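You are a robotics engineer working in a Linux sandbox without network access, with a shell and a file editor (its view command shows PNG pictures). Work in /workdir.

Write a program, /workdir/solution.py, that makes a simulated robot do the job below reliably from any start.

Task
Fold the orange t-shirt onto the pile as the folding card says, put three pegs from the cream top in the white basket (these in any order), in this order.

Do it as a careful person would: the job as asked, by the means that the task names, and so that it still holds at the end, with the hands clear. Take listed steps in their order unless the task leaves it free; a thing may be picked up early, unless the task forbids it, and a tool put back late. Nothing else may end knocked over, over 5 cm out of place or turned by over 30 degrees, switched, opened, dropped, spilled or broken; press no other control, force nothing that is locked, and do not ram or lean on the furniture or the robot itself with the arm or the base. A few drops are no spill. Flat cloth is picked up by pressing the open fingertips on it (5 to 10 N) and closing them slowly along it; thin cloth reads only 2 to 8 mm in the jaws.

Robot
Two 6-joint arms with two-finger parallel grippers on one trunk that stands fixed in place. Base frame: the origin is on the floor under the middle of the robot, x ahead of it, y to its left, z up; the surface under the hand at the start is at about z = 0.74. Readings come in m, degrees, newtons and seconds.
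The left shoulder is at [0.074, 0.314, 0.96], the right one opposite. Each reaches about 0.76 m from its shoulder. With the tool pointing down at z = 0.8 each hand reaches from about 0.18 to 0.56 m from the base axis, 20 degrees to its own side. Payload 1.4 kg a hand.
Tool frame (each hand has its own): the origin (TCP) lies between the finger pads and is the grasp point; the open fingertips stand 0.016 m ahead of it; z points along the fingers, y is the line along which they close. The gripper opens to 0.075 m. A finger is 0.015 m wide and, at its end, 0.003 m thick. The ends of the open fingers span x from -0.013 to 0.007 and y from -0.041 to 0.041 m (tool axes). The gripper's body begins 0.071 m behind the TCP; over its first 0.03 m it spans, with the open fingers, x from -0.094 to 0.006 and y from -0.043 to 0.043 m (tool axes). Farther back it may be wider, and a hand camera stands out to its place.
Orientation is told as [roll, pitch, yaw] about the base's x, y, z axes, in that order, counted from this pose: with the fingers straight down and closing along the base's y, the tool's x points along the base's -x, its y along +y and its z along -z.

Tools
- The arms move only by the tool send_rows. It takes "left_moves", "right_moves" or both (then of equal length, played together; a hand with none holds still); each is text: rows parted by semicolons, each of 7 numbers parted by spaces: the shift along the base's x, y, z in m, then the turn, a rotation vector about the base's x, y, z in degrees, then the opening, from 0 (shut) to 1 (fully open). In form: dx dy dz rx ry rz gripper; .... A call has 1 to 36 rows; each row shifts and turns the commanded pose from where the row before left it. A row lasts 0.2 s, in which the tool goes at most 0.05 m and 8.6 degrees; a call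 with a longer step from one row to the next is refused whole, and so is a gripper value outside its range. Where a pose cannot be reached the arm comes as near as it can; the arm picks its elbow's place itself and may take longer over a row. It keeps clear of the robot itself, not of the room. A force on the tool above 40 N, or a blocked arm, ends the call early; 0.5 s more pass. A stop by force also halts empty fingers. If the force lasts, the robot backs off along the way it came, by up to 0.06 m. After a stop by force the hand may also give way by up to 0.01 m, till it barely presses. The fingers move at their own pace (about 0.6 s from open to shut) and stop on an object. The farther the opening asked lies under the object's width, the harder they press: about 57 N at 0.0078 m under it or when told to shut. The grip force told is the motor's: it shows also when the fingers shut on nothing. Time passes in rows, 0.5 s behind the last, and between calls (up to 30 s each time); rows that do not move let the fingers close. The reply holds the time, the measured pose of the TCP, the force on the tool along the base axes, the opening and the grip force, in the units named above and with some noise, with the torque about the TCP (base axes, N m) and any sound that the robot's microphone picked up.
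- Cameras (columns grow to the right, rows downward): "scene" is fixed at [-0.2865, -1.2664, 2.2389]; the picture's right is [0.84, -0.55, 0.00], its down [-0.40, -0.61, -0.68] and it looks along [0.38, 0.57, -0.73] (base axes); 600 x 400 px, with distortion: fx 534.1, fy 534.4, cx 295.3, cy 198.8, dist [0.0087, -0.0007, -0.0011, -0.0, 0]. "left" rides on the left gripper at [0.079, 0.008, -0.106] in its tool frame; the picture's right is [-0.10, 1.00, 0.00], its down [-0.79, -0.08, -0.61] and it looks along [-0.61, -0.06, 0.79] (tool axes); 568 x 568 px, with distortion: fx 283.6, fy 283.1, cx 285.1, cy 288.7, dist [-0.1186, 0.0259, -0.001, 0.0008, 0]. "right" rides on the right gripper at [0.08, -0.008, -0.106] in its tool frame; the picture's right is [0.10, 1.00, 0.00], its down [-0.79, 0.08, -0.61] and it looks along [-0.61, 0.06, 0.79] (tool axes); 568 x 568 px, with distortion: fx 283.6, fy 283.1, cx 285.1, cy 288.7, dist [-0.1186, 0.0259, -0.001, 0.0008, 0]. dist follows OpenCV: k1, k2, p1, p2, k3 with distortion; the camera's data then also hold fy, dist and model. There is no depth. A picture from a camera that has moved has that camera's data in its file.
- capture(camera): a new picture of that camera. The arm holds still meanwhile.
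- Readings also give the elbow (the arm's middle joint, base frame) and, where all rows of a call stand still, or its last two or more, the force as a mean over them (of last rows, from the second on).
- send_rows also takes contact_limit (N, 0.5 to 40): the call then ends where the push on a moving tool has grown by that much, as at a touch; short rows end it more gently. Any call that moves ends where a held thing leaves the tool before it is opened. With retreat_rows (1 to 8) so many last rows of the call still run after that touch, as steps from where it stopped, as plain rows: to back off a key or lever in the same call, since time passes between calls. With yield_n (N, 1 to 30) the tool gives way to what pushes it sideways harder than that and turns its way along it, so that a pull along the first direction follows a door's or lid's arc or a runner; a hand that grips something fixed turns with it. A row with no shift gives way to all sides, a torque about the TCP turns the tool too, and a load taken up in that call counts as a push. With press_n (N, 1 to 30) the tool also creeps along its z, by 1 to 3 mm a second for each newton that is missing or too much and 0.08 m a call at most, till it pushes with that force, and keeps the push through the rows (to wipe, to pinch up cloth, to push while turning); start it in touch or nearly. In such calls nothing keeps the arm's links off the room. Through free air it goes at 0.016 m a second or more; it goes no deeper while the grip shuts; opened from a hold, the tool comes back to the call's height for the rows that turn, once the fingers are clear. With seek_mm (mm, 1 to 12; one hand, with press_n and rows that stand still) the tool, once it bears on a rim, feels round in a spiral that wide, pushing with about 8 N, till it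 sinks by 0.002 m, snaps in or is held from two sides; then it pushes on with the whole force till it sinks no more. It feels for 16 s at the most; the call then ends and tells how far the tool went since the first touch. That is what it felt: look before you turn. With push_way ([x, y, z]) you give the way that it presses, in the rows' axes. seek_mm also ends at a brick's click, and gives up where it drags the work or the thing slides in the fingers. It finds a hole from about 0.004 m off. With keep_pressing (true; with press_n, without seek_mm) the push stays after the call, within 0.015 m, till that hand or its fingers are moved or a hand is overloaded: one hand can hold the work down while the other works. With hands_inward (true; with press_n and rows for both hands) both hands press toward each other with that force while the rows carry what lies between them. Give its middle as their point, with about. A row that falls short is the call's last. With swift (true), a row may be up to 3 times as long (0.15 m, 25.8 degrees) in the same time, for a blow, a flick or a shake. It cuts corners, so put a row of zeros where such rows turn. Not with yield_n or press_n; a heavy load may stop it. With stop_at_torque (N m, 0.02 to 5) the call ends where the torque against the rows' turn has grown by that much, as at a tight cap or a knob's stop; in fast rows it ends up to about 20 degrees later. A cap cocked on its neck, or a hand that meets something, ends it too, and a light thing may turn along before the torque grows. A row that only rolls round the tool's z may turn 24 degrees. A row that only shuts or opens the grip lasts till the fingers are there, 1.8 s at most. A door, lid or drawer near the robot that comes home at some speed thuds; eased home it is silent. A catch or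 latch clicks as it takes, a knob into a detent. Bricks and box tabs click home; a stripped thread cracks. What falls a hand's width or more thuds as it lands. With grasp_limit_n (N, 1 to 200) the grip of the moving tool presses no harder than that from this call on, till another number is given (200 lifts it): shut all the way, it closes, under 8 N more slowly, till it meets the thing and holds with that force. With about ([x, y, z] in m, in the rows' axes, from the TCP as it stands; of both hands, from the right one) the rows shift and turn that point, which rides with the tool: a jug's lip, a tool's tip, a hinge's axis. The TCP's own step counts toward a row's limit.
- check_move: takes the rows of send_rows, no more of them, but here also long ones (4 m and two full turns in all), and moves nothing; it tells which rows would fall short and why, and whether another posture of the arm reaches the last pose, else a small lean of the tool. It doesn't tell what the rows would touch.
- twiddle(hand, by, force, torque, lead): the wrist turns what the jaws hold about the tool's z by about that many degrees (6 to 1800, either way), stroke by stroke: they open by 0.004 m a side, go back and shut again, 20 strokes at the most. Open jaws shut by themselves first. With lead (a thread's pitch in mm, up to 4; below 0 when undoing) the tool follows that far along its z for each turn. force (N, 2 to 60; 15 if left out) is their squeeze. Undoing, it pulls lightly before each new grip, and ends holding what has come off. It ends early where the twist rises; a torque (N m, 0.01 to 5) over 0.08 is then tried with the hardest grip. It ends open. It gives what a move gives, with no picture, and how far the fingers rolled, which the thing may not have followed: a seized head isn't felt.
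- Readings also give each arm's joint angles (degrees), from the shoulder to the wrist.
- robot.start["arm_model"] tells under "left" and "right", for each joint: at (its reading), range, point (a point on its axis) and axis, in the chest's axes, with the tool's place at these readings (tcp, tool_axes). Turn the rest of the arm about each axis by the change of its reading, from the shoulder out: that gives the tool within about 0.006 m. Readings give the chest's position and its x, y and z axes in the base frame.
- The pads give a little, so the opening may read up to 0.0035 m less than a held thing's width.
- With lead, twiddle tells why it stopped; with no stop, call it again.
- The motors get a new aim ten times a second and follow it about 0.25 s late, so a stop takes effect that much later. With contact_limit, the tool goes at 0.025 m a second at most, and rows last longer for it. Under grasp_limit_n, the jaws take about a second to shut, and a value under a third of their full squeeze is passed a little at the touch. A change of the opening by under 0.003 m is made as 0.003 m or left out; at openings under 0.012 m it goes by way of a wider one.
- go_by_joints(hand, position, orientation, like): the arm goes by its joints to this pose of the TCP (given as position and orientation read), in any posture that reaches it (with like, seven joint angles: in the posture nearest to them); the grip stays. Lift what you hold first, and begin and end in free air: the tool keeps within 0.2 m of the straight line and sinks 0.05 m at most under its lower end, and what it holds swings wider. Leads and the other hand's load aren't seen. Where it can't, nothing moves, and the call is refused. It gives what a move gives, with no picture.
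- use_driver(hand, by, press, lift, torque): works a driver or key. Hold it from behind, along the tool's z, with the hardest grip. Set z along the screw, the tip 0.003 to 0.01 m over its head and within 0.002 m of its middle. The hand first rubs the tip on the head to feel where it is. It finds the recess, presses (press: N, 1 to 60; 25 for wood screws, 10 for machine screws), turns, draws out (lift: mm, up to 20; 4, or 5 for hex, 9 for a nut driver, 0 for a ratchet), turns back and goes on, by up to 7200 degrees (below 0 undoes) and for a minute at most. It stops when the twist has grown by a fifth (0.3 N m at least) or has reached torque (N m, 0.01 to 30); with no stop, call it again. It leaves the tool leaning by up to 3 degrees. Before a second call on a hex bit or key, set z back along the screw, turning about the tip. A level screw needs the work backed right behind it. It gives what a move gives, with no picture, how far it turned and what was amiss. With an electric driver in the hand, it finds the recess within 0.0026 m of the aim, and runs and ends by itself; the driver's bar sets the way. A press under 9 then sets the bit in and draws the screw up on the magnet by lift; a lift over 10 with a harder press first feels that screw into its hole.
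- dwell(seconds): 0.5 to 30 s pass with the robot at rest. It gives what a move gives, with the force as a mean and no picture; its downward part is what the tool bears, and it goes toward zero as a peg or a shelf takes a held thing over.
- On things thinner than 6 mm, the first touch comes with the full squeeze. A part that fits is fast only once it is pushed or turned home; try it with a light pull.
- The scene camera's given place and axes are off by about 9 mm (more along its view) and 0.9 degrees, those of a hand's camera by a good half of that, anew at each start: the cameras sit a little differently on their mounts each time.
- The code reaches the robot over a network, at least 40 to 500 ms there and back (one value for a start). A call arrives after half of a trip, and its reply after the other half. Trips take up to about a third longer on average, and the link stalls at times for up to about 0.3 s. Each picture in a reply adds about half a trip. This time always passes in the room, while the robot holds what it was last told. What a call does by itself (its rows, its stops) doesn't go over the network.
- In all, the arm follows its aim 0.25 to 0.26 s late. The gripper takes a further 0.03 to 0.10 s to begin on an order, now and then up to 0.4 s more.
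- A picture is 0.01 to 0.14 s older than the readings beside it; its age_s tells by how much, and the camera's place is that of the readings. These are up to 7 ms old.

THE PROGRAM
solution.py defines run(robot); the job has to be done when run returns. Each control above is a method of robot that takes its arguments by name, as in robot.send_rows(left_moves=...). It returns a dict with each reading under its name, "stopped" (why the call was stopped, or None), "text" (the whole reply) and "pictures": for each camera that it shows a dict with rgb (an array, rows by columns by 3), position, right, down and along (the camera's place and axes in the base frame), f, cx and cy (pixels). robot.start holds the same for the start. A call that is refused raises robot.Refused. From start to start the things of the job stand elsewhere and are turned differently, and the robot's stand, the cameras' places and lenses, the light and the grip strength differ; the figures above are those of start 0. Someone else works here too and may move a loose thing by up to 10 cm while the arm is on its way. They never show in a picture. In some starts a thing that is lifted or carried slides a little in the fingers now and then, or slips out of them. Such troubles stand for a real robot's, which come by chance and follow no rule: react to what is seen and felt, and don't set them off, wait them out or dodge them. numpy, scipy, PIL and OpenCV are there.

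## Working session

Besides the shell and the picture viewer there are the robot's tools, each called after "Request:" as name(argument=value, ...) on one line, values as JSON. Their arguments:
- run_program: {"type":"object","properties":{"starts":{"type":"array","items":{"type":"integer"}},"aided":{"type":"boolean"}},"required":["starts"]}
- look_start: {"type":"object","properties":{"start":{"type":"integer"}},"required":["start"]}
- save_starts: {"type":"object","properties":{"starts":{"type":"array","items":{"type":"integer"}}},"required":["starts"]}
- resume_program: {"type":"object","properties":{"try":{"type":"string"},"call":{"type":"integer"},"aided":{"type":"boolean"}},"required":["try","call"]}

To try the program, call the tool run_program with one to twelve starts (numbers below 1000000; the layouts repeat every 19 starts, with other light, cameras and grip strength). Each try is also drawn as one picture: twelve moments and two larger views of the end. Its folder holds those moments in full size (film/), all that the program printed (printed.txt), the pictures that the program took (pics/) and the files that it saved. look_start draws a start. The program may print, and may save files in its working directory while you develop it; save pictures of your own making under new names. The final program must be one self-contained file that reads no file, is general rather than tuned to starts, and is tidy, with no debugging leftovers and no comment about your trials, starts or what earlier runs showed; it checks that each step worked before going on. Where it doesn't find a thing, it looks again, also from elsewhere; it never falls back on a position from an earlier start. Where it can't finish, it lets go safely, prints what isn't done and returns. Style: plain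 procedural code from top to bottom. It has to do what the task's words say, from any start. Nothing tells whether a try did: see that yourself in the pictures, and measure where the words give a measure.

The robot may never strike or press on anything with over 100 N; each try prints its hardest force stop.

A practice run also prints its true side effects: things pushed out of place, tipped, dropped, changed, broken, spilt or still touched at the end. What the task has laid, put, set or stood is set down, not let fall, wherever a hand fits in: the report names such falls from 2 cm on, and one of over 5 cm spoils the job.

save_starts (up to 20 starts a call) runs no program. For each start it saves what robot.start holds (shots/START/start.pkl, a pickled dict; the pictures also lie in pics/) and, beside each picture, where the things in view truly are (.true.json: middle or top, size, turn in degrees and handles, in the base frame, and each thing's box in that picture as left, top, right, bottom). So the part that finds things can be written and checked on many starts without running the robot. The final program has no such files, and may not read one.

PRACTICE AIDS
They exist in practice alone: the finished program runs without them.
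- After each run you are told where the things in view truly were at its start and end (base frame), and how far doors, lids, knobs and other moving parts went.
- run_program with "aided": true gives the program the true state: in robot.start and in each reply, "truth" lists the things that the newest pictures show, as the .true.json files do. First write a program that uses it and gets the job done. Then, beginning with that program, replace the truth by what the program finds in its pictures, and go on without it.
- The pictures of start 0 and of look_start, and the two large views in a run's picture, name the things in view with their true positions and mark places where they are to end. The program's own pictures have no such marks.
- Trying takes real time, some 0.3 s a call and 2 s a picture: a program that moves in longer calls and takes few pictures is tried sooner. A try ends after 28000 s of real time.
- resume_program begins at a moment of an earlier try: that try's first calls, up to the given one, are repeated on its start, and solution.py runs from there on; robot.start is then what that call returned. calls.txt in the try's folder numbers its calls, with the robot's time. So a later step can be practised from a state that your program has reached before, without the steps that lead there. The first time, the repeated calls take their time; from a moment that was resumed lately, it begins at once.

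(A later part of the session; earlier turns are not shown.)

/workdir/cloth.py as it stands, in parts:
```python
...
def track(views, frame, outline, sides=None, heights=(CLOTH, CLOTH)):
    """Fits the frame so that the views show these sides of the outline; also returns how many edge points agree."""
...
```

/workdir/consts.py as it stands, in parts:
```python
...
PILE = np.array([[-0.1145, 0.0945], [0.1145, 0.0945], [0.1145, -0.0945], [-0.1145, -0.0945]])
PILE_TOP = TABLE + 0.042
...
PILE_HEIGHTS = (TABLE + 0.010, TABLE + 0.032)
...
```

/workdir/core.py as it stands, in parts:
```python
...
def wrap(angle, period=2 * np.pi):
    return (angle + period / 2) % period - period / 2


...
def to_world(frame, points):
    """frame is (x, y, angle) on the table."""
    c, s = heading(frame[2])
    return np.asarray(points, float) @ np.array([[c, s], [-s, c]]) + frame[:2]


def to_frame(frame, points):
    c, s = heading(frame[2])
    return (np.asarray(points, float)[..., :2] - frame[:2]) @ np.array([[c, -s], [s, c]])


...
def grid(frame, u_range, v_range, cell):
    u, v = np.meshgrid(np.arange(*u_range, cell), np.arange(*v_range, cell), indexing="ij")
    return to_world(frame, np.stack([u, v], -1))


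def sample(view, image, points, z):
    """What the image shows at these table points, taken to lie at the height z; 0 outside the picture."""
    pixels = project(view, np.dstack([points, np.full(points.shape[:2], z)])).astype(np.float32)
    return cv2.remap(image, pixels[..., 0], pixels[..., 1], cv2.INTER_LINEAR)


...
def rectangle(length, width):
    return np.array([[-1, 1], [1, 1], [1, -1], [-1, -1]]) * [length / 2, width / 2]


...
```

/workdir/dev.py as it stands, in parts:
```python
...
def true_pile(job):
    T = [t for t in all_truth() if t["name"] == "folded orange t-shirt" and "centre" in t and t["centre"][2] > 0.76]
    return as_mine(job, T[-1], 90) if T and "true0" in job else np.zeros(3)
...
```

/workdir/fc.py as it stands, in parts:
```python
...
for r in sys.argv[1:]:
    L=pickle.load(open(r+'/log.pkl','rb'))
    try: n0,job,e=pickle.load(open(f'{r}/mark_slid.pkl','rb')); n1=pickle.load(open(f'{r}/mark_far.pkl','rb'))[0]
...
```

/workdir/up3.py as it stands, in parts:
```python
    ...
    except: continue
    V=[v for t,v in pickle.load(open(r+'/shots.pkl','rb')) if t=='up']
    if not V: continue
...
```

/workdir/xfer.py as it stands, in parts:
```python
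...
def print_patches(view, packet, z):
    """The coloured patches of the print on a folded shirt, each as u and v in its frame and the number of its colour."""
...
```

```bash
cd /workdir && cat > pe.py <<'EOF'
import sys,pickle,numpy as np
exec(''.join(open(f+'.py').read() for f in 'core consts cloth see fold half xfer'.split()))
say=lambda *a:None
np.set_printoptions(precision=0,suppress=True,linewidth=220)
T=[]
for r in sys.argv[1:]:
    try: n0,job,e=pickle.load(open(f'{r}/mark_drawn.pkl','rb'))
    except: continue
    L=pickle.load(open(r+'/log.pkl','rb'))[:n0+1]
    t=[t for _,_,c in L for t in c.get('truth',[]) if t['name']=='folded orange t-shirt' and 'centre' in t and t['centre'][2]>.76][-1]
    P=np.r_[to_world(job["first"], to_frame(job["true0"], np.array(t["centre"][:2]))), wrap(np.radians(t["yaw"] + 90) + wrap(job["first"][2] - job["true0"][2]))]
    V=[v for t,v in pickle.load(open(r+'/shots.pkl','rb')) if t=='drawn'][-3:]
    f=lambda F:np.r_[to_frame(P,F),F[2]-P[2]]*1000
    print(r[-11:],'both',f(e['pile']),'three',f(track(V,e['pile'],PILE,heights=PILE_HEIGHTS)[0]))
    for v in V:
        p=print_patches(v,P,PILE_TOP)
        print('    ',v['name'],len(p),(p[np.argsort(p[:,1])]*[1000,1000,1]).round().astype(int).tolist())
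        G=grid(P,(-.15,.15),(-.15,.15),.0012); im=np.ascontiguousarray(sample(v,v['rgb'],G,PILE_TOP)[::-1,::-1]); n=im.shape[0];cell=.0012
        cv2.rectangle(im,(int(n/2-.0945/cell),int(n/2-.1145/cell)),(int(n/2+.0945/cell),int(n/2+.1145/cell)),(0,255,255),1); cv2.putText(im,r[-11:]+v['name'][0],(3,13),0,0.45,(0,255,255),1); T.append(im)
while len(T)%6: T.append(T[0]*0)
cv2.imwrite('v/a.png',np.vstack([np.hstack(T[i:i+6]) for i in range(0,len(T),6)])[:,:,::-1])
EOF
python3 pe.py runs/025_* runs/024_*
```

```text
025_start39 both [-1. -4. -3.] three [-0. -2.  8.]
     right 6 [[-46, -54, 2], [-48, -32, 1], [-47, -7, 3], [-46, 16, 2], [-49, 41, 1], [-49, 63, 3]]
     left 6 [[-48, -56, 2], [-50, -32, 1], [-49, -7, 3], [-48, 15, 2], [-49, 39, 1], [-48, 59, 3]]
     right 6 [[-46, -57, 2], [-49, -36, 1], [-48, -13, 3], [-48, 11, 2], [-50, 37, 1], [-48, 60, 3]]
025_start55 both [-2. -2. 38.] three [-0. -1. 28.]
     right 6 [[-46, -52, 2], [-47, -28, 1], [-47, -5, 3], [-46, 18, 2], [-48, 44, 1], [-47, 66, 3]]
     left 6 [[-49, -53, 2], [-51, -28, 1], [-50, -3, 3], [-50, 18, 2], [-50, 41, 1], [-49, 60, 3]]
     right 6 [[-46, -56, 2], [-48, -36, 1], [-47, -11, 3], [-46, 12, 2], [-47, 38, 1], [-46, 62, 3]]
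025_start59 both [-16.   0.   3.] three [  3.   6. -42.]
     right 6 [[-47, -51, 2], [-50, -29, 1], [-49, -4, 3], [-48, 19, 2], [-51, 44, 1], [-50, 66, 3]]
     left 6 [[-54, -59, 2], [-57, -34, 1], [-56, -8, 3], [-55, 14, 2], [-57, 38, 1], [-55, 57, 3]]
     right 6 [[-48, -55, 2], [-50, -34, 1], [-49, -10, 3], [-49, 13, 2], [-51, 39, 1], [-49, 62, 3]]
025_start66 both [1. 0. 5.] three [1. 1. 4.]
     right 6 [[-44, -51, 2], [-47, -29, 1], [-47, -5, 3], [-46, 18, 2], [-49, 43, 1], [-48, 65, 3]]
     left 6 [[-47, -55, 2], [-50, -31, 1], [-50, -6, 3], [-49, 17, 2], [-50, 40, 1], [-49, 61, 3]]
     right 6 [[-44, -55, 2], [-47, -35, 1], [-46, -11, 3], [-46, 12, 2], [-48, 37, 1], [-48, 60, 3]]
025_start81 both [-0. -0. 48.] three [ 2.  2. 48.]
     right 6 [[-41, -49, 2], [-44, -27, 1], [-43, -2, 3], [-43, 21, 2], [-46, 46, 1], [-45, 68, 3]]
     left 6 [[-51, -50, 2], [-53, -25, 1], [-52, 0, 3], [-51, 22, 2], [-53, 45, 1], [-52, 65, 3]]
     right 6 [[-42, -52, 2], [-45, -31, 1], [-45, -7, 3], [-44, 16, 2], [-47, 41, 1], [-45, 64, 3]]
024_start19 both [-2. -6.  9.] three [-1. -4. 15.]
     right 6 [[-47, -54, 2], [-49, -32, 1], [-48, -7, 3], [-48, 16, 2], [-50, 41, 1], [-49, 63, 3]]
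     left 6 [[-49, -60, 2], [-51, -36, 1], [-50, -11, 3], [-49, 12, 2], [-50, 35, 1], [-50, 55, 3]]
     right 6 [[-48, -56, 2], [-51, -35, 1], [-50, -12, 3], [-49, 12, 2], [-51, 37, 1], [-49, 60, 3]]
024_start22 both [ 4. -4. 14.] three [ 5. -1. 29.]
     right 6 [[-41, -50, 2], [-42, -27, 1], [-43, -3, 3], [-44, 20, 2], [-46, 45, 1], [-45, 66, 3]]
     left 6 [[-44, -55, 2], [-45, -30, 1], [-45, -5, 3], [-45, 17, 2], [-47, 41, 1], [-46, 60, 3]]
     right 6 [[-41, -55, 2], [-43, -33, 1], [-44, -11, 3], [-44, 12, 2], [-46, 38, 1], [-45, 61, 3]]
024_start26 both [-5.  0. 33.] three [ 5.  2. 38.]
     right 6 [[-41, -49, 2], [-43, -27, 1], [-43, -2, 3], [-43, 20, 2], [-45, 45, 1], [-45, 67, 3]]
     left 6 [[-48, -53, 2], [-50, -28, 1], [-51, -3, 3], [-50, 19, 2], [-52, 41, 1], [-51, 61, 3]]
     right 6 [[-41, -55, 2], [-44, -34, 1], [-44, -10, 3], [-43, 13, 2], [-46, 39, 1], [-45, 62, 3]]
024_start29 both [-2. -4.  4.] three [-0. -1. 21.]
     right 6 [[-44, -51, 2], [-46, -28, 1], [-46, -4, 3], [-45, 19, 2], [-47, 44, 1], [-46, 66, 3]]
     left 6 [[-46, -52, 2], [-48, -28, 1], [-46, -3, 3], [-46, 19, 2], [-48, 42, 1], [-48, 61, 3]]
     right 6 [[-47, -53, 2], [-51, -33, 1], [-50, -7, 3], [-49, 15, 2], [-50, 41, 1], [-48, 64, 3]]
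024_start31 both [-1. -4. 14.] three [ 0. -2. 33.]
     right 6 [[-45, -52, 2], [-47, -30, 1], [-47, -6, 3], [-46, 18, 2], [-48, 42, 1], [-47, 64, 3]]
     left 6 [[-49, -58, 2], [-51, -34, 1], [-50, -8, 3], [-49, 14, 2], [-51, 37, 1], [-51, 57, 3]]
     right 6 [[-47, -56, 2], [-50, -35, 1], [-49, -12, 3], [-49, 12, 2], [-51, 37, 1], [-49, 61, 3]]
024_start35 both [-17.   2.  21.] three [ 4.  2. 30.]
     right 6 [[-46, -49, 2], [-49, -26, 1], [-49, -2, 3], [-48, 21, 2], [-51, 46, 1], [-51, 67, 3]]
     left 6 [[-52, -51, 2], [-54, -27, 1], [-54, -1, 3], [-53, 20, 2], [-55, 44, 1], [-53, 64, 3]]
     right 6 [[-47, -52, 2], [-50, -32, 1], [-49, -8, 3], [-49, 15, 2], [-52, 40, 1], [-51, 64, 3]]
```

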